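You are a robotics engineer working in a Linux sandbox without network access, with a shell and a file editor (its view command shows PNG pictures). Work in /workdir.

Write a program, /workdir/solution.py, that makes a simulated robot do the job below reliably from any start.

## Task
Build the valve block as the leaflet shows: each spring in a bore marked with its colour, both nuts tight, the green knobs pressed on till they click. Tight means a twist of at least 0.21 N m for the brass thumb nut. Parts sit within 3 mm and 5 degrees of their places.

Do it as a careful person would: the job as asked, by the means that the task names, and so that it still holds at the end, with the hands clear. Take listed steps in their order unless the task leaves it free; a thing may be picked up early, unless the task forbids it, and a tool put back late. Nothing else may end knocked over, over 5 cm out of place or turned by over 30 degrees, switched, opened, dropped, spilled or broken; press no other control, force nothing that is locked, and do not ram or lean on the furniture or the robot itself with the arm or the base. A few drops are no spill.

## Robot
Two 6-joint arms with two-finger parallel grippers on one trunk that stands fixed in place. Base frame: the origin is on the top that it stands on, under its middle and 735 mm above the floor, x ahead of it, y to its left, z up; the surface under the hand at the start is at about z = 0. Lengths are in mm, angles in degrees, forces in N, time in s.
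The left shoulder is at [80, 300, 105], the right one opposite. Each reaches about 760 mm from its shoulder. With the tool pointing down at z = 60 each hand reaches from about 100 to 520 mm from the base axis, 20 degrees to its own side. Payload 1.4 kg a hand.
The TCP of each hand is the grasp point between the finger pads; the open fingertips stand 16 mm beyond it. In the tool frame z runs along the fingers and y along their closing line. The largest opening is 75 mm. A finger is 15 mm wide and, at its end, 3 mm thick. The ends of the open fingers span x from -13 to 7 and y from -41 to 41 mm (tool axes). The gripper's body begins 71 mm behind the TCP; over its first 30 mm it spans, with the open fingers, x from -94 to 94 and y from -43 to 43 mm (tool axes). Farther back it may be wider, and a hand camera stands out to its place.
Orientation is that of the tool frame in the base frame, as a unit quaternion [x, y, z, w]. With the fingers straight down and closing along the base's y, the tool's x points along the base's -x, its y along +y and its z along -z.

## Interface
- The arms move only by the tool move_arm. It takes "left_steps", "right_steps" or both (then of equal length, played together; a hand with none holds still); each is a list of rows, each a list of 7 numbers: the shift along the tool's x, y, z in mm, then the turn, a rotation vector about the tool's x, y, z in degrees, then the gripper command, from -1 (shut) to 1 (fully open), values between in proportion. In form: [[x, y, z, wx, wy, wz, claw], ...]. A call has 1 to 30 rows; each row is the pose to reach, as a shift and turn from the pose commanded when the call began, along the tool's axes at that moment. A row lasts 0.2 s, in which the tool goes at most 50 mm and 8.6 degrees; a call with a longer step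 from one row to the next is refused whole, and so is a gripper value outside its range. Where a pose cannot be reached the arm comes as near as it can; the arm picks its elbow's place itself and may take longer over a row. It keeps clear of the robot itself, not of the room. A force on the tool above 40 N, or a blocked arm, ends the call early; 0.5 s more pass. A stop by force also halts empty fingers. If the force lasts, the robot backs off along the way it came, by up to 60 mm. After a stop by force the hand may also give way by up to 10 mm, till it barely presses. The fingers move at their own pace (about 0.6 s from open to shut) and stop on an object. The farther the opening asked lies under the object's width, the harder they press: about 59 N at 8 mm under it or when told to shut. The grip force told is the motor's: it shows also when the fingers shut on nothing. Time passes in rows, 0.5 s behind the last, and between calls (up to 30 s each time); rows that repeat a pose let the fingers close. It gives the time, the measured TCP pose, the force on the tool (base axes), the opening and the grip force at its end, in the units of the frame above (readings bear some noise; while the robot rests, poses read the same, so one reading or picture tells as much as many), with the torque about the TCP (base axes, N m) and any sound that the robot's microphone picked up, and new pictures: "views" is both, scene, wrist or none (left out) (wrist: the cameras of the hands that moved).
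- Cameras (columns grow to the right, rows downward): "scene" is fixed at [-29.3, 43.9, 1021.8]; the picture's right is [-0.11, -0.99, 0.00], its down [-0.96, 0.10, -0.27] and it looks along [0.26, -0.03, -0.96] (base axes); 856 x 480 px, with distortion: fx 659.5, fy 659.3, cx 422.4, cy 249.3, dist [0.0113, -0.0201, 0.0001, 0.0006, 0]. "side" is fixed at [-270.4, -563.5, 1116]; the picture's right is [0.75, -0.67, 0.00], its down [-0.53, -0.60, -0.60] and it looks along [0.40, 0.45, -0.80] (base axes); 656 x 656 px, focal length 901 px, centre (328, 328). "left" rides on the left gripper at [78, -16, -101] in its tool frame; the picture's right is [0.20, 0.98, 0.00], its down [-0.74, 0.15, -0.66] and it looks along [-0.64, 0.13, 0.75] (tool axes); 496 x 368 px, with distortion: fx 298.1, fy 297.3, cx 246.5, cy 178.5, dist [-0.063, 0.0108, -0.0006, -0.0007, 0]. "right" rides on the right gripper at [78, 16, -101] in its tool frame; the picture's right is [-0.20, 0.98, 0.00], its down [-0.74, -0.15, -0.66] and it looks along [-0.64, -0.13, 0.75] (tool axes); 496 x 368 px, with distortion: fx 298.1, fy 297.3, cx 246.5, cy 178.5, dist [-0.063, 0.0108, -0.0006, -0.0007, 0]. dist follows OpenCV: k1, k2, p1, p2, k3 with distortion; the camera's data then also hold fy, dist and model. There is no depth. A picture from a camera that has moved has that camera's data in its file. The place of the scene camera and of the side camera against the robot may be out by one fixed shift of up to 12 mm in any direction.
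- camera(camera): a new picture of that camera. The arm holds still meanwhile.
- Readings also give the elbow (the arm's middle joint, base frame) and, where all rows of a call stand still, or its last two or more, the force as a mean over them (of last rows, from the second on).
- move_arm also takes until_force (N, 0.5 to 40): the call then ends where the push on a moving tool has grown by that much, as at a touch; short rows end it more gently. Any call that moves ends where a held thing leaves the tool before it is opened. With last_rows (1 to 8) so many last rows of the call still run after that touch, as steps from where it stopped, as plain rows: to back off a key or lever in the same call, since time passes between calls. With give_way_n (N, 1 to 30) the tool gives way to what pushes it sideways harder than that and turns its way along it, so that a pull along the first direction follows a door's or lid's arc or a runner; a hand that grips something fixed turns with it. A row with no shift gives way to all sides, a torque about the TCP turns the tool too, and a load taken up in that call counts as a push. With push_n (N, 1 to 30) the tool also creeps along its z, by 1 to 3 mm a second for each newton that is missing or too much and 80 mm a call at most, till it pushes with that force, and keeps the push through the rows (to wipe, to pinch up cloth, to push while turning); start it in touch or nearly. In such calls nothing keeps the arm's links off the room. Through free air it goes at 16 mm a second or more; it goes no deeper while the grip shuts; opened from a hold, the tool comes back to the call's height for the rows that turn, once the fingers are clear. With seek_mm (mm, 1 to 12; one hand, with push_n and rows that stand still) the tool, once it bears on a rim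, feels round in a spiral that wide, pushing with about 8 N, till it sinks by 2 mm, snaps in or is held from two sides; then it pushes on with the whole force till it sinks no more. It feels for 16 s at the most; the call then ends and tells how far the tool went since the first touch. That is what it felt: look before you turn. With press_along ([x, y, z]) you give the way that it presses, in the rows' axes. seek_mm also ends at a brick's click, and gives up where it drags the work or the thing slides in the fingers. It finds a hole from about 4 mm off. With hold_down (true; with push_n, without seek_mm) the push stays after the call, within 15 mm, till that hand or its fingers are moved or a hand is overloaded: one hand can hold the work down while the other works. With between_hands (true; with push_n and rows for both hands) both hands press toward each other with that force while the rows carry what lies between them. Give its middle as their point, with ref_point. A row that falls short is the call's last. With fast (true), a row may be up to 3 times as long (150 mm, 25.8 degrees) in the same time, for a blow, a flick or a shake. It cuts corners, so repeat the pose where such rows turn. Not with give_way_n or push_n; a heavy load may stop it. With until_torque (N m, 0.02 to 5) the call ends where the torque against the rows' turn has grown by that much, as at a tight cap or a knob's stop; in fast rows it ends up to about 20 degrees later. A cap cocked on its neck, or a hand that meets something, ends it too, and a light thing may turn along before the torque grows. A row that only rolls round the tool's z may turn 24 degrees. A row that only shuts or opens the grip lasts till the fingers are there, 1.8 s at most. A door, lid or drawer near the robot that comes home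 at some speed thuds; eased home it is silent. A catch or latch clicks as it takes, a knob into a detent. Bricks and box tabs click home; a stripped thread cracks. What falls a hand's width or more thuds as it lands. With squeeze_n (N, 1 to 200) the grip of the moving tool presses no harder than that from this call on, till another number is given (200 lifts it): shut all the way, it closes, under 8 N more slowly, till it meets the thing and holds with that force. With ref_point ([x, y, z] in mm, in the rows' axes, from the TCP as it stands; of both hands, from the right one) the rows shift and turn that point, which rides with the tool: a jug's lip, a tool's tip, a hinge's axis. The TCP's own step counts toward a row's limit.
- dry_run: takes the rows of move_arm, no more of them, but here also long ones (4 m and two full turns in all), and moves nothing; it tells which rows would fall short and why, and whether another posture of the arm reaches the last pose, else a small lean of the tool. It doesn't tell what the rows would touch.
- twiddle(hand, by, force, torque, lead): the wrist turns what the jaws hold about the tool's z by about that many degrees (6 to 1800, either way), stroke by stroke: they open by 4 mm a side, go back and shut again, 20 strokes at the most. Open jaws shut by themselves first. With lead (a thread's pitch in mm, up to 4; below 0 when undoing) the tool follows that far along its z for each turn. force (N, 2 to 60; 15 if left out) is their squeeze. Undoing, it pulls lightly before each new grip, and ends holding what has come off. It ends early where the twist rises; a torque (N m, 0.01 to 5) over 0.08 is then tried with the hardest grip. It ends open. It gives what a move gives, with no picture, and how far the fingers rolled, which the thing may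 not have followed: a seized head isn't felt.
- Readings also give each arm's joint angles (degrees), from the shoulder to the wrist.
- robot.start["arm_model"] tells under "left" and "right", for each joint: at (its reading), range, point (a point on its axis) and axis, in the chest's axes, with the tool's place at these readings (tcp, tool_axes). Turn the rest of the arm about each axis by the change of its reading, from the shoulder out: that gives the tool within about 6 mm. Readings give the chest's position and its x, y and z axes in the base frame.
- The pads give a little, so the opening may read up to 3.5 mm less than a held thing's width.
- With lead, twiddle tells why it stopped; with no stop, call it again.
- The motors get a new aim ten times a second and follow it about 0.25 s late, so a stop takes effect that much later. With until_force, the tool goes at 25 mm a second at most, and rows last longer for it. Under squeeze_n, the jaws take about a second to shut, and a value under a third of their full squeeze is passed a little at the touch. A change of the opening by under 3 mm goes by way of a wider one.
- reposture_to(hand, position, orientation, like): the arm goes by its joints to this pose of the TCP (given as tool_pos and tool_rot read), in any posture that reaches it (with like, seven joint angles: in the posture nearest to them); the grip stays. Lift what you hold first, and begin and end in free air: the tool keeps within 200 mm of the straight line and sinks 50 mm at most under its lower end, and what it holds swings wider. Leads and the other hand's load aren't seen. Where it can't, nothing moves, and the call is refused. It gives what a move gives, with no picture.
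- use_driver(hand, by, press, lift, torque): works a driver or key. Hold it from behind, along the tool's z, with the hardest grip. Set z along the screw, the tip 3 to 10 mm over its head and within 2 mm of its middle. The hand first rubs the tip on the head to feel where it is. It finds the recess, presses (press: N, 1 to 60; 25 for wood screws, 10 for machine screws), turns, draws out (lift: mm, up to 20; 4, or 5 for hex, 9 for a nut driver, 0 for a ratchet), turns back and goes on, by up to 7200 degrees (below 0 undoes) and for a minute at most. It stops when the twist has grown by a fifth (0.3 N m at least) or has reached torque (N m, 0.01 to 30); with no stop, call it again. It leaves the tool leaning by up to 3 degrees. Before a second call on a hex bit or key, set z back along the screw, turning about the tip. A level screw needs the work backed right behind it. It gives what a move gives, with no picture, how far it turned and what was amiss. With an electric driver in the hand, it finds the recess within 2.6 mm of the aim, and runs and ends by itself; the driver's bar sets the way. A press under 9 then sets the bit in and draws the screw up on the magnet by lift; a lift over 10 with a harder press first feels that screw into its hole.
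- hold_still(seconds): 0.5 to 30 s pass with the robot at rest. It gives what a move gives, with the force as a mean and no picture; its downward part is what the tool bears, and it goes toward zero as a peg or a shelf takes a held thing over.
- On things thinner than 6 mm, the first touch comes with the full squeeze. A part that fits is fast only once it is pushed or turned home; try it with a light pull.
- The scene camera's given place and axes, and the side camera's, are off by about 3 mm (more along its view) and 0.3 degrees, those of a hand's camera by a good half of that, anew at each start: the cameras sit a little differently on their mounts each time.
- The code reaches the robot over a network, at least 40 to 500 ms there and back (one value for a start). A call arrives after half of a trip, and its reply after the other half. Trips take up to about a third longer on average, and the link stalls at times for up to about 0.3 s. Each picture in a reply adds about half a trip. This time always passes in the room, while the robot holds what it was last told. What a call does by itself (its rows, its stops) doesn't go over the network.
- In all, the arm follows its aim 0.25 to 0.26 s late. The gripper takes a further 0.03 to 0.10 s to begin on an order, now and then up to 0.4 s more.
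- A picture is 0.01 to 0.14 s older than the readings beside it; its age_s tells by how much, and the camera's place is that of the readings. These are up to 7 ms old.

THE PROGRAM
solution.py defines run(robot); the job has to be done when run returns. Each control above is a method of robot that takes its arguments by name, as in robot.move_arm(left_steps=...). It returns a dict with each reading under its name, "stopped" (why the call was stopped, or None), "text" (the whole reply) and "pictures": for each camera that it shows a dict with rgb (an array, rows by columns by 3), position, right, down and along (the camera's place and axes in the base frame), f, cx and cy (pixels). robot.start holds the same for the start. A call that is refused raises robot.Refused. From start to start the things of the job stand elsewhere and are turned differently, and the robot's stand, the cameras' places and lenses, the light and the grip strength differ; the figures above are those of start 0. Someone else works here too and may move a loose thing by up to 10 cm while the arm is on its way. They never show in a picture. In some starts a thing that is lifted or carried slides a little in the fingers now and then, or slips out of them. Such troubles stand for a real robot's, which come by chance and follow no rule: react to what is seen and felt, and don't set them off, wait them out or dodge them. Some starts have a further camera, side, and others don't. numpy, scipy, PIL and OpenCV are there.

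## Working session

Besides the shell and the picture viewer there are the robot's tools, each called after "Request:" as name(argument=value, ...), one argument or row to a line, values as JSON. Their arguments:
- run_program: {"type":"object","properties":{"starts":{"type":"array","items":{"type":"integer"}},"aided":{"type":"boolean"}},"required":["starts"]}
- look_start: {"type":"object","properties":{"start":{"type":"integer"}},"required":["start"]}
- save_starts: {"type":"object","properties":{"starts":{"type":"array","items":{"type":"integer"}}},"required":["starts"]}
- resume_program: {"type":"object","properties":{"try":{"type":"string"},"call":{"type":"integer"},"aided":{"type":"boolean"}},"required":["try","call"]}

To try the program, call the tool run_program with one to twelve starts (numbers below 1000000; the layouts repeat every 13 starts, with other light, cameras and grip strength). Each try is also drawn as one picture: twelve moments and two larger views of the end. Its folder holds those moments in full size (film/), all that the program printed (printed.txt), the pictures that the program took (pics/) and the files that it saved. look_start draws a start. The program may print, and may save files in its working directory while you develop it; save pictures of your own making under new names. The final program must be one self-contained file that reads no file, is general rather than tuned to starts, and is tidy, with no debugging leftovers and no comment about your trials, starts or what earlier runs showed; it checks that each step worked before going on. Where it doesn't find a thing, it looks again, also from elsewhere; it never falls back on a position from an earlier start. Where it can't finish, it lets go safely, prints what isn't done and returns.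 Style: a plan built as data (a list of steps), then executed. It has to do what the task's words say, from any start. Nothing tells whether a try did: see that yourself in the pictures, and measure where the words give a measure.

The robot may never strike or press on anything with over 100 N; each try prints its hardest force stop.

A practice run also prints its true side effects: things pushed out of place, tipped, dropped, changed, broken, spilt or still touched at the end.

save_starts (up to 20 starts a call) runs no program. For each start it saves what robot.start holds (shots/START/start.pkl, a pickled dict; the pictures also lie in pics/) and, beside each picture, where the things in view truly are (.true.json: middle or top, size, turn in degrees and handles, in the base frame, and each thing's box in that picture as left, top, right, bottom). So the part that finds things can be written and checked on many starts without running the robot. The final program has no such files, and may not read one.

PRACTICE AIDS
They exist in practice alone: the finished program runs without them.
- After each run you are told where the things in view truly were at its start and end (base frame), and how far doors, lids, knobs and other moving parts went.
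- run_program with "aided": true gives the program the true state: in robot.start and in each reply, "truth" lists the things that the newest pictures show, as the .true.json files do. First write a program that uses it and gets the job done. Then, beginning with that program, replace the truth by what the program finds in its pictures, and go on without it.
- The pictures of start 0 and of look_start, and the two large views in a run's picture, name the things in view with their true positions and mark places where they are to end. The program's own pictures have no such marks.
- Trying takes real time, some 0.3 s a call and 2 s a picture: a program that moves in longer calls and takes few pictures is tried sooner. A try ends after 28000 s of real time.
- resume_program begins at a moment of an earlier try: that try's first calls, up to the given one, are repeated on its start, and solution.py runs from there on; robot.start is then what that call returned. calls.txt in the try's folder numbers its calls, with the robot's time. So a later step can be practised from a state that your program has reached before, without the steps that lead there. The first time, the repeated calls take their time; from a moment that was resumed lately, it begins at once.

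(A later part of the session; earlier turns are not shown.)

```bash
cd /workdir && cat src/g_search.py src/h_parts.py src/i_bench.py
```

```text
# ---------------------------------------------------------------- searching the bench

class Grid:
    """Cells on the bench between two corners."""

    def __init__(self, low, high, cell):
        self.low, self.cell = np.array(low, float), cell
        self.x, self.y = (np.arange(a, b, cell) for a, b in zip(low, high))
        self.shape = (len(self.x), len(self.y))

    def points(self, z, window=(slice(None), slice(None))):
        return np.stack(np.broadcast_arrays(self.x[window[0], None], self.y[None, window[1]], float(z)), -1)

    def index(self, P):
        return tuple(np.clip(np.round((P[..., k] - self.low[k]) / self.cell), 0, self.shape[k] - 1).astype(int) for k in (0, 1))

    def window(self, view):
        """The cells that a picture may show, no more than 55 degrees from straight below its camera."""
        w, h = view.size
        eye = view.pose[:3, 3]
        corners = view.on_plane(np.array([(0, 0), (w, 0), (0, h), (w, h), (w / 2, 0)], float), 0.0)
        corners = np.clip(np.vstack([corners, eye]), eye - 1.43 * eye[2], eye + 1.43 * eye[2])
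        return tuple(slice(a, b + 1) for a, b in zip(self.index(corners.min(0)), self.index(corners.max(0))))


class Plane:
    """A picture laid onto a level plane, for taking means over rings."""

    def __init__(self, view, grid, window, z):
        self.view, self.grid, self.window, self.z = view, grid, window, z
        rows, columns = (w.stop - w.start for w in window)
        x, y = (grid.low[k] + grid.cell * (window[k].start + 4 * np.arange(-(-n // 4)) + 1.5) for k, n in enumerate((rows, columns)))
        coarse = view.project(np.stack(np.broadcast_arrays(x[:, None], y, float(z)), -1)).astype(np.float32)
        self.uv = cv2.resize(coarse, None, fx=4, fy=4, interpolation=cv2.INTER_LINEAR)[:rows, :columns]
        self.seen, self.laid = self.lay(view.free), {}

    def at(self, z):
        return Plane(self.view, self.grid, self.window, z)

    def lay(self, image):
        return cv2.remap(image, self.uv, None, cv2.INTER_LINEAR)

    def mean(self, channel, inner, outer, power=1):
        """The mean of a channel over a ring about each cell; what the picture does not show counts as usual."""
        if channel not in self.laid:
            image = self.view.channel(channel)
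            self.laid[channel] = np.where(self.seen > 0.9, self.lay(image), np.median(image[:180:6, ::6]))
        r = np.arange(-int(outer / self.grid.cell), int(outer / self.grid.cell) + 1) * self.grid.cell
        r = np.hypot(r[:, None], r)
        kernel = np.clip(np.minimum(r - inner + 3 * (inner == 0), outer - r) / self.grid.cell + 0.5, 0, 1)
        return cv2.filter2D(self.laid[channel] ** power, -1, (kernel / kernel.sum()).astype(np.float32))

    def scatter(self, channel, inner, outer):
        return np.sqrt(np.maximum(self.mean(channel, inner, outer, 2) - self.mean(channel, inner, outer) ** 2, 0))


def least(*terms):
    return np.clip(np.minimum.reduce(terms), 0, 1)


def liner_score(top):
    rim, warmth = top.mean("sheen", 8.5, 11), top.mean("warmth", 8.5, 11)
    return least((rim - top.mean("sheen", 0, 6)) / 25, (rim - top.mean("sheen", 14, 17)) / 12,
                 (top.mean("warmth", 14, 17) - warmth) / 22, (26 - warmth) / 10)


def knob_score(top):
    green, around = top.mean("greenness", 0, 8), top.mean("greenness", 16, 20)
    return least(green / 0.1, (green - around) / 0.15, 2 - 3 * top.scatter("greenness", 0, 8) / np.maximum(green, 1e-3))


def nut_score(top):
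    brass = top.mean("brassness", 6, 10.5)
    return least((brass - top.mean("brassness", 17, 20)) / 0.12, 2 - 5 * top.scatter("brassness", 6, 10.5) / np.maximum(brass, 1e-3),
                 2 - top.scatter("brassness", 17, 20) / 0.03)


def spring_score(top, channel, level):
    middle = top.at(top.z - 6)
    colour, around = middle.mean(channel, 0, 6), middle.mean(channel, 14, 18)
    return least((colour - level) / 0.1, (colour - around) / 0.15, 2 - middle.scatter(channel, 14, 18) / 0.05)


def spool_score(top):
    planes = [top.at(top.z - drop) for drop in (4, 20, 36)]
    return least(*[(plane.mean("brassness", 0, 3) - 0.11) / 0.06 for plane in planes],
                 (top.at(top.z - 48).mean("cork", 11, 16) + planes[0].mean("wood", 9, 14)) / 0.4)


def mosaic(views, grid, z, channel):
    """Per cell: the sum of a channel over the pictures, and how many of them show the cell."""
    total, count = np.zeros(grid.shape, np.float32), np.zeros(grid.shape, np.float32)
    for view in views:
        window = grid.window(view)
        plane = Plane(view, grid, window, z)
        total[window] += plane.lay(view.channel(channel)) * plane.seen
        count[window] += plane.seen
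    return total, count


def search_plate(image, grid, likely):
    """The best of the likely places for a plate's shape in a map of its colour: a list of (score, x, y, yaw)."""
    r = np.arange(-int(135 / grid.cell), int(135 / grid.cell) + 1) * grid.cell
    best, yaws = np.zeros(grid.shape, np.float32), np.zeros(grid.shape)
    for yaw in np.radians(np.arange(0, 180, 3)):
        along = np.abs(r[:, None] * math.cos(yaw) + r * math.sin(yaw))
        across = np.abs(r * math.cos(yaw) - r[:, None] * math.sin(yaw))
        inside = (along < HALF_LENGTH - 2) & (across < HALF_WIDTH - 2) & ((across > 12) | (along > 70))
        around = (along < HALF_LENGTH + 14) & (across < HALF_WIDTH + 14) & ((along > HALF_LENGTH + 4) | (across > HALF_WIDTH + 4))
        score = cv2.filter2D(image, -1, (inside / inside.sum() - 1.5 * around / around.sum()).astype(np.float32),
                             borderType=cv2.BORDER_REPLICATE)
        yaws[score > best] = yaw
        best = np.maximum(best, score)
    return [(score, x, y, yaws[grid.index(np.array([x, y]))]) for score, x, y in peaks(best * likely, grid, 70.0, 0.12)[:5]]


def peaks(image, grid, apart, lowest):
    """The highest places of a map, so far apart: a list of (height, x, y)."""
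    found, image = [], image.copy()
    while image.max() > lowest and len(found) < 20:
        i, j = np.unravel_index(image.argmax(), grid.shape)
        found.append((float(image[i, j]), grid.x[i], grid.y[j]))
        cv2.circle(image, (int(j), int(i)), int(apart / grid.cell), 0, -1)
    return found


def search(views, grid, z, score, radius):
    """Where the pictures agree that a thing's top is, on the plane z: a list of (score, x, y), best first."""
    total, count = np.zeros(grid.shape, np.float32), np.zeros(grid.shape, np.float32)
    for view in views:
        window = grid.window(view)
        if min(w.stop - w.start for w in window) < 10:
            continue
        plane = Plane(view, grid, window, z)
        seen = cv2.erode(plane.seen, np.ones((int(1.6 * radius / grid.cell) | 1,) * 2)) > 0.99
        value = score(plane) * seen
        total[window] += (0.9 * cv2.dilate(value, np.ones((int(5 / grid.cell) | 1,) * 2)) + 0.1 * value) * seen
        count[window] += seen
    return peaks(cv2.GaussianBlur(total / (count + 0.3), (0, 0), 1.5 / grid.cell), grid, max(1.6 * radius, 15), 0.15)
# ---------------------------------------------------------------- the parts
# A part's frame lies in the middle of its foot, z up.

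LINER_TOP, STEM_TOP = 2.0, 39.5


def liner_crown(eye):
    return Outline().circle((0, 0, 42.2), 7.95, 24, "light", 1)


def liner_outline(eye):
    front = ring(40)[ring(40) @ unit(eye * (1, 1, 0)) > 0.3]
    outline = liner_crown(eye).circle((0, 0, 42.2), 12.25, 30, "warmth", 1)
    for z in (6.0, 22.0, 38.0):
        outline.add(12.5 * front + z * UP, UP, "light", DARK_LINE, front)
    return outline


def spool_crown(eye):
    return Outline().cylinder(eye, 39, 62.2, 3.6, "brass", ends=(False, True))


def spool_outline(eye):
    return Outline().cylinder(eye, 30, 62.2, 3.6, "brass", ends=(False, True))


def whole_spool_outline(eye):
    return spool_outline(eye).cylinder(eye, 0.8, 24.5, 7.4, "brass", ends=(True, False))


def gasket_outline(eye):
    outline = plate_edges(Outline(), 1.5, "red", -1)
    for x in BORES:
        outline.circle((x, 0, 1.5), 13.3, 24, "red", 1)
    for x in STUDS:
        outline.circle((x, 0, 1.5), 4.6, 12, "red", 1)
    return outline


def cover_crown(eye):
    return plate_edges(Outline(), 12.0, "sheen", -1)


def cover_outline(eye):
    outline = cover_crown(eye)
    for x in (*BORES, *STUDS):
        outline.circle((x, 0, 12.0), 5.9, 14, "light", 0)
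    return outline


def nut_outline(eye):
    return Outline().cylinder(eye, 7, 15.5, 13.3, "brass")


def knob_outline(eye):
    return Outline().cylinder(eye, 0.3, 13.2, 10.75, "green")


class Kind:
    """A kind of part.
    steps: (height of the top, radius) of each round section; a plate has none.
    rests: the heights at which its foot may wait. look: what it is searched by.
    outline, whole, crown: its edges as they show where it waits, in the hand, and once it is fitted.
    tips, squeeze: how far above its foot the fingertips hold it, and how hard.
    mouth, depths, home: the heights of its foot above the body's top where it meets its seat, where its way down is
    checked, the last being where it is let go, and where it ends."""

    def __init__(self, name, height, weight, steps, rests, look, outline, tips, squeeze, mouth, depths, home,
                 whole=None, crown=None):
        self.name, self.height, self.weight, self.steps, self.rests, self.look = name, height, weight, steps, rests, look
        self.outline, self.whole, self.crown = outline, whole or outline, crown or outline
        self.tips, self.squeeze = tips, squeeze
        self.mouth, self.depths, self.release, self.home = mouth, depths, depths[-1], home
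        self.radius = max(r for _, r in steps) if steps else HALF_WIDTH
        self.width = 2 * steps[-1][1] if steps else 2 * HALF_WIDTH


def spring_kind(colour, level):
    return Kind(colour + " spring", 18.0, 0.0, [(18.0, 7.0)], (RACK_HEIGHT, 0.0), lambda top: spring_score(top, colour + "ness", level),
                lambda eye: Outline().cylinder(eye, 0.5, 16, 6.85, colour),
                tips=11.0, squeeze=35.0, mouth=LINER_TOP, depths=(-7.0,), home=-42.0)


RACK_HEIGHT, REST_HEIGHT = 20.0, 14.0
KINDS = {kind.name: kind for kind in (
    Kind("liner", 44.0, 0.8, [(44.0, 12.5)], (0.0,), liner_score, liner_outline, crown=liner_crown,
         tips=28.0, squeeze=50.0, mouth=0.0, depths=(-8.0, -22.0), home=-42.0),
    spring_kind("red", 0.15),
    spring_kind("blue", 0.0),
    Kind("spool", 63.0, 0.4, [(25.0, 7.5), (63.0, 3.5)], (5.0, 0.0), spool_score, spool_outline, whole=whole_spool_outline,
         crown=spool_crown, tips=40.0, squeeze=40.0, mouth=LINER_TOP, depths=(-6.0, -22.0), home=-23.5),
    Kind("gasket", 2.0, 0.3, None, (REST_HEIGHT, 0.0), "orange", gasket_outline,
         tips=-2.5, squeeze=25.0, mouth=STUD_HEIGHT, depths=(24.0, 14.0, 3.5), home=0.0),
    Kind("cover", 12.0, 3.6, None, (0.0, REST_HEIGHT + 2), "steel", cover_outline, crown=cover_crown,
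         tips=2.5, squeeze=60.0, mouth=STEM_TOP, depths=(32.0, 24.0, 13.0, 2.5), home=2.0),
    Kind("nut", 16.0, 0.5, [(16.0, 13.4)], (0.0,), lambda top: nut_score(top.at(top.z - 2)), nut_outline,
         tips=6.0, squeeze=40.0, mouth=STUD_HEIGHT, depths=(24.0, 20.0), home=20.3),
    Kind("knob", 15.0, 0.1, [(15.0, 11.0)], (0.0,), lambda top: knob_score(top.at(top.z - 6)), knob_outline,
         tips=3.0, squeeze=50.0, mouth=STEM_TOP, depths=(34.0,), home=30.0))}


class Part:
    """score: how sure it is that this is such a part; seat: its pose in the body's frame once it is fitted."""

    def __init__(self, kind, pose, score=1.0):
        self.kind, self.pose, self.score, self.weight = kind, pose, score, kind.weight
        self.seat = None

    @property
    def middle(self):
        return apply(self.pose, (0, 0, self.kind.height / 2))

    def solids(self):
        if not self.kind.steps:
            return [solid(self.pose @ shift(z=self.kind.height / 2), HALF_LENGTH, HALF_WIDTH, self.kind.height / 2)]
        return [solid(self.pose @ shift(z=top / 2), 0, 0, top / 2, radius) for top, radius in self.kind.steps]

    def balls(self):
        """Points on its skin, in its own frame, as balls of no size."""
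        if self.kind.steps:
            points = np.vstack([ring(8) * radius + (0, 0, z) for top, radius in self.kind.steps for z in (0, top / 2, top)])
        else:
            points = np.array([(x, y, z) for x in np.linspace(-HALF_LENGTH, HALF_LENGTH, 25)
                               for y in (-HALF_WIDTH, 0, HALF_WIDTH) for z in (0, self.kind.height)])
        return np.c_[points, np.zeros(len(points))]

    def lies_on(self, plate):
        local = apply(inv(plate.pose) @ self.pose, self.balls()[:, :3])
        over = (np.abs(local[:, :2]) < (HALF_LENGTH + 2, HALF_WIDTH + 2)).all(1)
        return bool(over.any()) and local[over, 2].mean() > plate.kind.height / 2


class Body:
    """The valve body, and the colour that each bore is marked with."""

    def __init__(self, pose, colours):
        self.pose, self.colours = pose, colours

    def solids(self):
        return [solid(self.pose @ shift(z=-BODY_HEIGHT / 2), HALF_LENGTH, HALF_WIDTH + 3, BODY_HEIGHT / 2)] + [
            solid(self.pose @ shift(x, 0, STUD_HEIGHT / 2), 0, 0, STUD_HEIGHT / 2, 4.0) for x in STUDS]


def fit_plate(kind, views, x, y, yaw):
    """A plate near that place as the pictures have it: lying flat, unless it is clearly propped up."""
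    def fit(z, pitch, roll, spread):
        return fit_outline(views, kind.outline, frame(rot_z(yaw) @ rot_y(pitch) @ rot_x(roll), (x, y, z)), spread, (10, 7, 4, 2.5, 2))

    flat = max((fit(z, 0, 0, (15, 15, 1, 0.002, 0.002, 0.1)) for z in kind.rests), key=lambda f: f.count)
    leans = [(8, 0, 0), (18, 0.15, 0), (18, -0.15, 0), (10, 0, 0.3), (10, 0, -0.3)]
    free = max((fit(*lean, (15, 15, 10, 0.15, 0.15, 0.1)) for lean in leans), key=lambda f: f.count)
    return flat if flat.count > 0.9 * free.count else free
# ---------------------------------------------------------------- the bench, and ways across it

BENCH = ((-130.0, -900.0), (720.0, 900.0))
STRANGER_HEIGHT = 55.0
ARM_PLATES = [solid(shift(*arm_base(hand)[:2], 2), 37, 102, 2) for hand in HANDS]


def disc(radius, cell):
    return cv2.getStructuringElement(cv2.MORPH_ELLIPSE, (2 * int(round(radius / cell)) + 1,) * 2)


def distance_field(height, cell, levels=66):
    """For each cell and level above a height map, the distance from it."""
    layers = []
    for level in range(levels):
        layers.append(cv2.distanceTransform(((level + 0.5) * cell > height).astype(np.uint8), cv2.DIST_L2, 0).clip(0, 1e3) ** 2)
    field = [functools.reduce(np.minimum, (layers[low] + (level - low) ** 2 for low in range(level + 1))) for level in range(levels)]
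    return (np.sqrt(np.dstack(field)) - 0.5) * np.float32(cell)


class Bench:
    """What is known to stand on the bench: the body, the parts, and a height map of everything else."""

    def __init__(self, arms):
        self.arms, self.body, self.parts = arms, None, []
        self.grid = Grid(*BENCH, 5.0)
        self.bare = self.cork = self.height = self.field = None

    def usable_arms(self):
        return [arm for arm in self.arms.values() if arm.calibrated]

    def loose(self, name=None):
        return [part for part in self.parts if part.seat is None and name in (None, part.kind.name)]

    def fitted(self, name=None, x=None):
        return [part for part in self.parts if part.seat is not None and name in (None, part.kind.name) and x in (None, part.seat[0, 3])]

    def assembly(self, eye, skip=None):
        """The outline of the body and of what shows of the parts in it."""
        outline = body_outline(self.body.colours, bool(self.fitted("gasket")))
        for part in self.fitted():
            name, x = part.kind.name, part.seat[0, 3]
            hidden = self.fitted("knob", x) if name == "spool" else self.fitted("cover") if name == "gasket" else False
            if part is not skip and not hidden and name in ("spool", "gasket", "cover", "knob"):
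                outline.join(part.kind.crown(apply(inv(part.seat), eye)), part.seat)
        return outline

    def map_surfaces(self, views):
        """Marks the bench's bare wood, and the cork of the racks and rests on it."""
        wood = (mosaic(views, self.grid, 0.0, "wood")[0] > 0.7).astype(np.uint8)
        _, labels, stats, _ = cv2.connectedComponentsWithStats(cv2.erode(wood, np.ones((3, 3))), connectivity=4)
        self.bare = (cv2.dilate((labels == 1 + stats[1:, 4].argmax()).astype(np.uint8), np.ones((7, 7))) & wood) > 0
        cork, count = mosaic(views, self.grid, 16.0, "cork")
        cork = cv2.morphologyEx((cork > 0.5 * count + 0.01).astype(np.uint8), cv2.MORPH_CLOSE, disc(10, self.grid.cell))
        self.cork = (cork > 0) & ~self.bare & (cv2.dilate(self.bare.astype(np.uint8), disc(55, self.grid.cell)) > 0)

    def share_round(self, surface, x, y, radius):
        """The share of a circle that lies on that surface."""
        return float(surface[self.grid.index((x, y, 0) + radius * ring(32))].mean())

    def chart(self):
        """Whatever is neither bare wood nor a known thing gets a height: racks are low, small strangers taller,
        and the large ones, leaflets among them, rise from their edge as steeply as a leaflet leans."""
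        grid, cork = self.grid, self.cork.copy()
        known = self.from_footprints() < 13
        strange = ~self.bare & ~known & (cv2.dilate(cork.astype(np.uint8), disc(10, grid.cell)) == 0)
        strange = ndimage.binary_opening(strange, np.ones((2, 2))).astype(np.uint8)
        _, labels, stats, _ = cv2.connectedComponentsWithStats(strange)
        depth = (cv2.distanceTransform(strange, cv2.DIST_L2, 5) - 0.5) * grid.cell
        slope = np.minimum(1.9 * depth + 3, np.where(grid.x[:, None] > 380, 290, 110))
        height = np.where(stats[labels, 4] * grid.cell ** 2 > 200 ** 2, slope, STRANGER_HEIGHT) * strange
        for plate in self.loose("gasket") + self.loose("cover"):
            along, across, _ = np.abs(apply(inv(plate.pose), grid.points(plate.pose[2, 3]))).transpose(2, 0, 1)
            cork &= (along > HALF_LENGTH + 5) | (across > HALF_WIDTH + 5)
            cork &= (along > 58) | (across > 52) | (plate.kind.name == "cover")
        rack = cv2.morphologyEx(cork.astype(np.uint8), cv2.MORPH_OPEN, disc(25, grid.cell))
        cork = cork * np.where(cv2.dilate(rack, disc(15, grid.cell)), RACK_HEIGHT, REST_HEIGHT)
        self.height = np.maximum(height, cork)
        self.field = distance_field(self.height, grid.cell)

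    def from_footprints(self):
        """For each cell, how far it is from under the nearest known thing."""
        cells, nearest = self.grid.points(0.0).reshape(-1, 3), np.inf
        for s in MAST[:1] + ARM_PLATES + [s for thing in [self.body] + self.parts for s in thing.solids()]:
            flat = solid(frame(rot_z(math.atan2(s[3], s[0])), (s[9], s[10], 0)), s[12], s[13], 50, s[15])
            nearest = np.minimum(nearest, distances(cells, [flat]))
        return nearest.reshape(self.grid.shape)

    def free_places(self, part):
        """Level poses on bare wood with room all round a part, nearest to the body first."""
        cells, skin = self.grid.points(0.0), part.balls()[:, :3]
        free = self.bare & (self.from_footprints() > 0)
        room = cv2.distanceTransform(free.astype(np.uint8), cv2.DIST_L2, 5) * self.grid.cell
        spots = sorted(cells[::4, ::4][room[::4, ::4] > 40], key=lambda spot: norm(spot - self.body.pose[:3, 3]))
        places = [frame(rot_z(yaw), spot) for spot in spots for yaw in ((0.0,) if part.kind.steps else np.arange(6) * math.pi / 6)]
        return [place for place in places if room[self.grid.index(apply(place, skin))].min() > 20]

    def obstacles(self, arm, skip=(), alone=False):
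        """Everything solid; with alone, of the other arm only its foot."""
        other = self.arms["left" if arm.hand == "right" else "right"]
        things = [t for t in [self.body] + self.parts if t is not None and t not in skip and t is not arm.held]
        return np.array(MAST + ARM_PLATES + arm_solids(other.hand, other.q)[:1 if alone else None]
                        + [s for t in things for s in t.solids()])

    def from_strangers(self, points):
        if self.field is None:
            return points[:, 2] - 80.0
        cells = np.c_[points[:, :2] - self.grid.low, points[:, 2] - self.grid.cell / 2] / self.grid.cell
        above = np.maximum(points[:, 2] - self.field.shape[2] * self.grid.cell, 0)
        return ndimage.map_coordinates(self.field, cells.T, order=1, mode="nearest") + above

    def room(self, arm, q, balls, obstacles):
        """How far the arm at q, with these balls for its hand and load, stays from everything but the bare bench."""
        F, links = arm.pose_at(q), link_balls(arm.hand, q)
        P = np.vstack([apply(F, balls[:, :3]), apply(arm.stand, links[:, :3])])
        radius = np.r_[balls[:, 3], links[:, 3]]
        if (P[:, 2] - radius).min() < 0.4:
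            return -1.0
        own = distances(apply(inv(arm.stand), P[:len(balls)]), own_solids(arm.hand, q)) - balls[:, 3]
        return float(min((np.minimum(distances(P, obstacles), self.from_strangers(P)) - radius).min(), own.min()))

    def way(self, arm, goal, margin=18.0):
        """Joint angles along a free way to the posture goal, or None. It starts and ends straight up and down."""
        balls, obstacles = arm.balls(), self.obstacles(arm)

        def room(q):
            return min(self.room(arm, q, balls, obstacles), (apply(arm.pose_at(q), balls[:, :3])[:, 2] - balls[:, 3]).min() - 25)

        def climb(q):
            rungs, F = [q], arm.pose_at(q)
            while room(rungs[-1]) < margin and len(rungs) < 7:
                higher = arm.lifted(F, 15.0 * len(rungs))
                if higher is None or room(higher) < room(rungs[-1]) - 3:
                    break
                rungs.append(higher)
            return rungs

        def free(a, b):
            return all(room(q) >= min(margin, *[end - 2 + 0.15 * norm(gap(arm.pose_at(q), F) * (1, 1, 1, 80, 80, 80)) for end, F in ends])
                       for q in arm.sweep(b, a, 0.5))

        def raised(q, by):
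            tucked = np.r_[q[0], np.radians([-30, 20, 84]), q[4:]]
            q = q + by * np.radians([0, -10, -6, 0, 0, 0]) if by < 3 else tucked
            return np.clip(q, JOINT_LOW + arm.offset + 0.04, JOINT_HIGH + arm.offset - 0.04)

        up, down = climb(arm.q), climb(goal)
        a, b = up[-1], down[-1]
        ends = [(room(q), arm.pose_at(q)) for q in (a, b)]
        routes = [[], [raised((a + b) / 2, 1)], [raised(a, 1), raised(b, 1)], [raised(a, 2), raised(b, 2)],
                  [raised(a, 1), raised(a, 3), raised(b, 3), raised(b, 1)]]
        chance = np.random.default_rng(0)
        for k in range(200):
            pair = [raised(q + chance.normal(0, (0.25, 0.2, 0.2, 0.2, 0.3, 0.7)), chance.uniform(0, 3.5)) for q in (a, b)]
            routes.append([pair[:1], pair[1:], pair][k % 3])
        for vias in routes:
            stops = [a] + vias + [b]
            if all(room(q) > margin for q in vias) and all(map(free, stops, stops[1:])):
                return up[1:] + [q for p, r in zip(stops, stops[1:]) for q in arm.sweep(r, p)] + down[::-1]
        return None

    def viewpoints(self, arm, target, ranges, pitches=(0, 15, 30), margin=25.0):
        """Free postures from which the hand's camera has a clear sight of target, a little ahead of the fingers."""
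        balls, obstacles, found = arm.balls(), self.obstacles(arm), []
        eye = arm.mount[:3, 3]
        ray = unit(np.array([0.0, 0.0, 55.0]) - eye)
        for reach in ranges:
            for pitch in np.radians(pitches):
                for yaw in np.radians(np.arange(0, 360, 15)):
                    F = tool_down((0, 0, 0), yaw, pitch)
                    F[:3, 3] = target - apply(F, eye + reach * ray)
                    q = arm.solve(F, 0.05)
                    if q is not None and self.room(arm, q, balls, obstacles) > margin:
                        sight = target + np.outer(np.arange(45, reach, 12), unit(apply(F, eye) - target))
                        if distances(sight, obstacles).min() > 3:
                            found.append(q)
        return found
```

```bash
cd /workdir && cat src/j_survey.py src/k_plan.py
```

```text
# ---------------------------------------------------------------- looking round

# Postures of the left arm in degrees, without its first joint; the right arm's are their mirror images.
WIDE, OUTWARD = (-2, 0, 82, -35, 105), (-8, 2, 84, 0, 0)
TUCKED, TUCKED_BACK = (-34, 26, 82, -36, 105), (-34, 26, 82, 36, -105)
PARKED = (100, (-5, 8, 80, 0, 0))
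ROUND = ([(turn, WIDE) for turn in (100, 70, 40, 10, -20, -45, -68)] + [(turn, OUTWARD) for turn in (-50, -15, 20, 55)]
         + [(turn, TUCKED) for turn in (-78, -45, -10, 30, 70, 115)] + [(turn, TUCKED_BACK) for turn in (15, 50, 85)])


def posture(arm, turn, rest):
    s = SIDE[arm.hand]
    return np.radians(np.array([turn, *rest]) * (s, 1, 1, 1, s, s)) + arm.offset


class Scout:
    """Finds the body and the parts with the hands' cameras, and calibrates the arms on them."""

    def __init__(self, bench):
        self.bench, self.arms = bench, bench.arms
        self.views, self.sightings, self.ruled_out = [], [], []

    def go(self, arm, goal, look=False):
        if goal is None:
            raise Trouble("the %s arm cannot reach its goal" % arm.hand)
        other = self.arms["left" if arm.hand == "right" else "right"]
        if np.abs(other.q - posture(other, *PARKED))[:3].max() > 0.35:
            self.park(other)
        return arm.follow(self.bench.way(arm, goal), look=look)

    def park(self, arm):
        arm.follow(self.bench.way(arm, posture(arm, *PARKED)))

    def stand_back(self):
        """From the starting pose, up and round to the side."""
        for arm in self.arms.values():
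            arm.opening = 2.0
            arm.follow(arm.sweep(np.r_[arm.q[0], posture(arm, *PARKED)[1:]]) + arm.sweep(posture(arm, *PARKED), np.r_[arm.q[0], posture(arm, *PARKED)[1:]]))

    def look_round(self, turned=0.0):
        """Each hand in turn passes high over its half of the bench."""
        self.views = []
        for arm in self.arms.values():
            arm.opening = 2.0
            self.views += [arm.follow(arm.sweep(posture(arm, turn + turned, rest)), look=True) for turn, rest in ROUND]
            arm.follow(arm.sweep(posture(arm, *PARKED)))

    def survey(self):
        self.stand_back()
        for turned in (0.0, 12.0, 6.0):
            self.look_round(turned)
            if sum(map(self.note_body, self.views)):
                break
        else:
            raise Trouble("the valve body is nowhere to be seen")
        self.adjust()
        self.take_stock()
        for arm in self.arms.values():
            self.study_body(arm)
            self.adjust()
        self.take_stock()

    def survey_again(self, turned):
        for arm in self.arms.values():
            self.park(arm)
        self.look_round(turned)
        self.take_stock()

    def note_body(self, view):
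        """Searches a picture for the body, without help from earlier ones."""
        found = search_body(view)
        if found:
            fit, colours = found
            if self.bench.body is None:
                self.bench.body = Body(frame(rot_z(yaw_of(fit.pose)), (*fit.pose[:2, 3], BODY_HEIGHT)), colours)
            if fit.pose[:3, 0] @ self.bench.body.pose[:3, 0] < 0:
                fit.pose = fit.pose @ frame(rot_z(math.pi))
            self.sightings.append(Sighting(view, self.bench.body, fit))
            view.arm.calibrated = True
        return bool(found)

    def trusted_views(self):
        return [view for view in self.views if view.arm.calibrated]

    def adjust(self):
        """Calibrates, fits the body anew in every picture that shows enough of it, and calibrates again."""
        body = self.bench.body
        calibrate(self.arms, self.sightings)
        views = self.trusted_views()
        self.sightings = [s for s in self.sightings if s.thing is not body]
        for view in views:
            replace_view(view)
            fit = fit_outline(view, body_outline(body.colours), body.pose, (8, 8, 8, 0.03, 0.03, 0.03))
            if fit.count > 50 and fit.share > 0.6:
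                self.sightings.append(Sighting(view, body, fit))
        calibrate(self.arms, self.sightings)
        for view in self.views:
            replace_view(view)

    def take_stock(self):
        """Lists the loose parts anew and charts the bench."""
        bench, views = self.bench, self.trusted_views()
        bench.map_surfaces(views)
        bench.parts = bench.fitted()
        for kind in KINDS.values():
            bench.parts += self.find_round(kind, views) if kind.steps else self.find_plate(kind, views)
        bench.chart()

    def find_round(self, kind, views):
        bench, found = self.bench, []
        for rest in kind.rests:
            for score, x, y in search(views, Grid(*BENCH, 2.0), rest + kind.height, kind.look, kind.radius):
                borne = bench.share_round(bench.cork if rest else bench.bare, x, y, kind.radius + 10) > 0.3
                apart = distances(np.array([(x, y, 25.0)]), bench.body.solids())[0] > kind.radius - 3
                apart &= all(norm(other.pose[:2, 3] - (x, y)) > 21 for other in found)
                if score > 0.35 and borne and apart and bench.share_round(bench.bare, x, y, 110) > 0.15:
                    doubts = (rest != kind.rests[0]) + sum(p.kind is kind and norm(p.pose[:2, 3] - (x, y)) < 10 for p in self.ruled_out)
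                    found.append(Part(kind, shift(x, y, rest), score * 0.4 ** doubts))
        return found

    def rule_out(self, part):
        self.ruled_out.append(part)

    def find_plate(self, kind, views):
        if self.bench.fitted(kind.name):
            return []
        grid = Grid(*BENCH, 4.0)
        total, count = mosaic(views, grid, 16.0, kind.look)
        cells = grid.points(25.0)
        likely = cv2.dilate(self.bench.bare.astype(np.uint8), disc(45, self.bench.grid.cell))[self.bench.grid.index(cells)]
        total[distances(cells.reshape(-1, 3), self.bench.body.solids()).reshape(grid.shape) < 5] = 0
        for _, x, y, yaw in search_plate(total / (count + 1e-3), grid, likely):
            place = np.array([x, y, 10.0])
            near = sorted((v for v in views if v.sees(v.project(place))), key=lambda v: norm(v.pose[:3, 3] - place))[:6]
            fit = fit_plate(kind, near, x, y, yaw) if near else None
            if fit and fit.share > 0.45:
                return [Part(kind, fit.pose)]
        return []

    def close_looks(self, target, count=2):
        """Pictures of a place from nearby, from sides as far apart as can be had."""
        arms = sorted(self.bench.usable_arms(), key=lambda arm: norm(arm_base(arm.hand) - target))
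        for arm, reach in itertools.product(arms, (220, 300)):
            arm.opening = 2.0
            choice = self.bench.viewpoints(arm, target, (reach,), (0, 15, 30))
            if choice:
                eyes = np.array([(arm.pose_at(q) @ arm.mount)[:3, 3] for q in choice])
                chosen = [int(np.argmax(np.linalg.norm(eyes - eyes.mean(0), axis=1)))]
                while len(chosen) < count:
                    chosen.append(int(np.argmax(np.linalg.norm(eyes[:, None] - eyes[chosen], axis=2).min(1))))
                return [self.go(arm, choice[k], look=True) for k in chosen]
        raise Trouble("no hand can look at that place")

    def examine(self, plate):
        """Finds how a plate lies from close by."""
        fit = fit_plate(plate.kind, self.close_looks(plate.middle), *plate.pose[:2, 3], yaw_of(plate.pose))
        print("  examine", plate.kind.name, round(fit.share, 2), fit.pose[:3, 3], np.degrees([yaw_of(fit.pose), *np.arcsin(fit.pose[2, :2])]))  #dev
        if fit.share < 0.45 or norm((fit.pose - plate.pose)[:2, 3]) > 15:
            raise Trouble("the %s is not where it was" % plate.kind.name)
        plate.pose = fit.pose

    def study_body(self, arm, count=6):
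        """Close looks at the body from postures as unlike each other as can be had."""
        target = self.bench.body.pose[:3, 3]
        for ranges in ((210,), (300,), (400,), (480,)):
            choice = self.bench.viewpoints(arm, target, ranges, (0, 15, 30), 40.0)
            if len(choice) >= 3:
                break
        chosen = []
        while choice and len(chosen) < count:
            apart = [min([norm((q - p) * (2, 2, 2, 2, 2, 1)) for p in chosen] or [abs(q[5])]) for q in choice]
            chosen.append(choice.pop(int(np.argmax(apart))))
        for q in sorted(chosen, key=lambda q: -q[5] * SIDE[arm.hand]):
            self.views.append(self.go(arm, q, look=True))
            self.note_body(self.views[-1])
# ---------------------------------------------------------------- choosing how to hold a part

PINCH = np.array([-0.5, 0.0, 12.0])
TIP_CORNERS = np.array([(6.0, 0.0, 16.0), (-7.0, 0.0, 16.0)])
PITCHES = np.radians([0, 8, -8, 16, 25, -16, 35, 45])
YAWS = np.radians(np.arange(-180, 180, 10))
NUT_GAPE, NUT_HOLD = 37.0, 16.0

Pick = collections.namedtuple("Pick", "merit arm grip pose gape")
NO_PICK = Pick(0.0, None, None, None, None)


def grip_of(tips, pitch, along=0.0, roll=0.0):
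    """An upright part's pose in the tool frame, with the fingertips so far above its foot and the camera looking
    along its x."""
    R = rot_y(-pitch) @ DOWN
    height = tips + ((PINCH - TIP_CORNERS) @ R[2]).max() - 12 * abs(math.sin(roll))
    R = rot_x(roll) @ R
    return inv(frame(R, (along, 0, height) - R @ PINCH))


def roll_of(grip):
    return math.asin(grip[1, 2])


def grips_for(part, rolls=(0.0,)):
    """Ways to hold a part, each with how well it is liked; the best liked first."""
    kind = part.kind
    tips = max(kind.tips, 0.7 - part.pose[2, 3])
    spots = {"cover": [(along, up) for along in (0, 15, -15) for up in (0, 3)],
             "gasket": [(along, 0) for along in (0, 15, -15, 35, -35, 55, -55)]}.get(kind.name, [(0, 0)])
    grips = [((1 - 0.6 * abs(pitch)) * (1 - abs(along) / 120 - up / 10) * (1 - abs(roll)), grip_of(tips + up, pitch, along, roll))
             for pitch in PITCHES for along, up in spots for roll in rolls]
    return sorted(grips, key=lambda grip: -grip[0])


def turns_of(kind, pose):
    """The poses that look the same."""
    return [pose @ frame(rot_z(a)) for a in (YAWS if kind.steps else (0.0, math.pi))]


def rise_over(kind):
    """How far above its grip the hand waits and looks."""
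    return max(kind.height - kind.tips + 14.0, 24.0)


class Planner:
    """Weighs arms, grips and turns against the joints' limits and the room on the bench."""

    def __init__(self, bench):
        self.bench = bench

    def stances(self, arm, part, grip, poses, rises, width):
        """How good it is to hold a part at each of these poses, coming straight down: 0 where it can't be done."""
        obstacles = near_solids(self.bench.obstacles(arm, [part], alone=True), poses[0][:3, 3], 500)
        balls, merits = hand_balls(arm.hand, width), np.zeros(len(poses))
        for k, pose in enumerate(poses):
            postures = [arm.solve(shift(z=rise) @ pose @ inv(grip), 0.04) for rise in rises]
            if all(q is not None for q in postures):
                room = min(self.bench.room(arm, q, balls, obstacles) for q in postures)
                ease = min(joint_margin(q - arm.offset) for q in postures)
                plain = 1 - 0.04 * abs(postures[0][5]) - 0.06 * abs(postures[0][4])
                merits[k] = (room > 1.5) * min(room / 9, 1.0) * min(0.5 + ease / 0.3, 1.0) * plain
        return merits

    def best_pick(self, arm, part, grip):
        poses, rise, best = turns_of(part.kind, part.pose), rise_over(part.kind), NO_PICK
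        for spare, liking in ((18.0, 1.0), (9.0, 0.5)):
            if best.merit < 0.5 * liking:
                gape = min(part.kind.width + spare, FULL_OPENING)
                merits = liking * self.stances(arm, part, grip, poses, (0, rise / 2, rise), gape)
                if merits.max() > best.merit:
                    best = Pick(merits.max(), arm, grip, poses[merits.argmax()], gape)
        return best

    def best_seat(self, arm, part, grip, x):
        """The merit of fitting a part so held at x, and its best turn there, in the body's frame."""
        kind, seats = part.kind, turns_of(part.kind, shift(x))
        merits = self.stances(arm, part, grip, [self.bench.body.pose @ seat for seat in seats],
                              np.linspace(kind.release + 6, kind.mouth + 14, 3), kind.width + 8)
        if kind.steps:
            merits *= 0.5 + 0.5 * np.abs(np.sin(YAWS))
        return merits.max(), seats[merits.argmax()]

    def direct(self, part, x):
        """The best way to pick a part up for fitting it at x without changing the grip."""
        best = NO_PICK
        for (liking, grip), arm in itertools.product(grips_for(part), self.bench.usable_arms()):
            if liking > best.merit:
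                pick = self.best_pick(arm, part, grip)
                if pick.merit * liking > best.merit:
                    merit = pick.merit * liking * self.best_seat(arm, part, grip, x)[0]
                    best = pick._replace(merit=merit) if merit > best.merit else best
        return best

    def free_place(self, arm, part, grip, x=None):
        """Where a part so held can be set down on bare wood; with x, so that it can be fitted there afterwards."""
        tilt = frame(rot_x(-roll_of(grip)))
        tilt[2, 3] = -apply(tilt, part.balls()[:, :3])[:, 2].min()
        for place in self.bench.free_places(part):
            poses = [pose @ tilt for pose in turns_of(part.kind, place)]
            merits = self.stances(arm, part, grip, poses, (4, 20, 35), part.kind.width + 12)
            if merits.max() > 0.4 and (x is None or self.direct(Part(part.kind, place), x).merit > 0.25):
                return poses[merits.argmax()]
        return None

    def relay(self, part, x):
        """How to pick a part up, and where to set it down, so that it can be fitted at x afterwards."""
        roll = 0.0 if part.kind.steps else math.asin(part.pose[2, 1])
        rolls = (0.0,) if abs(roll) < 0.08 else (0.0, roll / 2, -roll / 2, roll, -roll)
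        picks = [(liking, self.best_pick(arm, part, grip)) for liking, grip in grips_for(part, rolls) for arm in self.bench.usable_arms()]
        for _, pick in sorted((p for p in picks if p[1].merit > 0), key=lambda p: -p[0] * p[1].merit)[:4]:
            place = self.free_place(pick.arm, part, pick.grip, x)
            if place is not None:
                return pick, place
        raise Trouble("no hand can get at the %s" % part.kind.name)

    def swing(self, nut):
        """The arm and grip that turn a nut farthest in one stroke, and the headings of that stroke, clockwise."""
        best, axis = (0.0, None, None, None), self.bench.body.pose @ shift(nut.seat[0, 3], 0, NUT_HOLD)
        for pitch, arm in itertools.product(PITCHES[:5], self.bench.usable_arms()):
            grip = grip_of(nut.kind.tips, pitch)
            free = self.stances(arm, nut, grip, turns_of(nut.kind, axis), (-1, 22), NUT_GAPE) > 0
            runs, count = ndimage.label(np.tile(free, 2))
            for run in (np.flatnonzero(runs == k + 1) for k in range(count)):
                if len(run) > 4 and len(run) * (1 - 1.5 * abs(pitch)) > best[0]:
                    ends = YAWS[0] + (YAWS[1] - YAWS[0]) * run[[-1, 0]] + (-0.04, 0.04)
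                    best = (len(run) * (1 - 1.5 * abs(pitch)), arm, grip, np.linspace(*ends, int(1.4 * len(run))))
        if not best[0]:
            raise Trouble("no hand can turn the nut")
        return best[1:]
```

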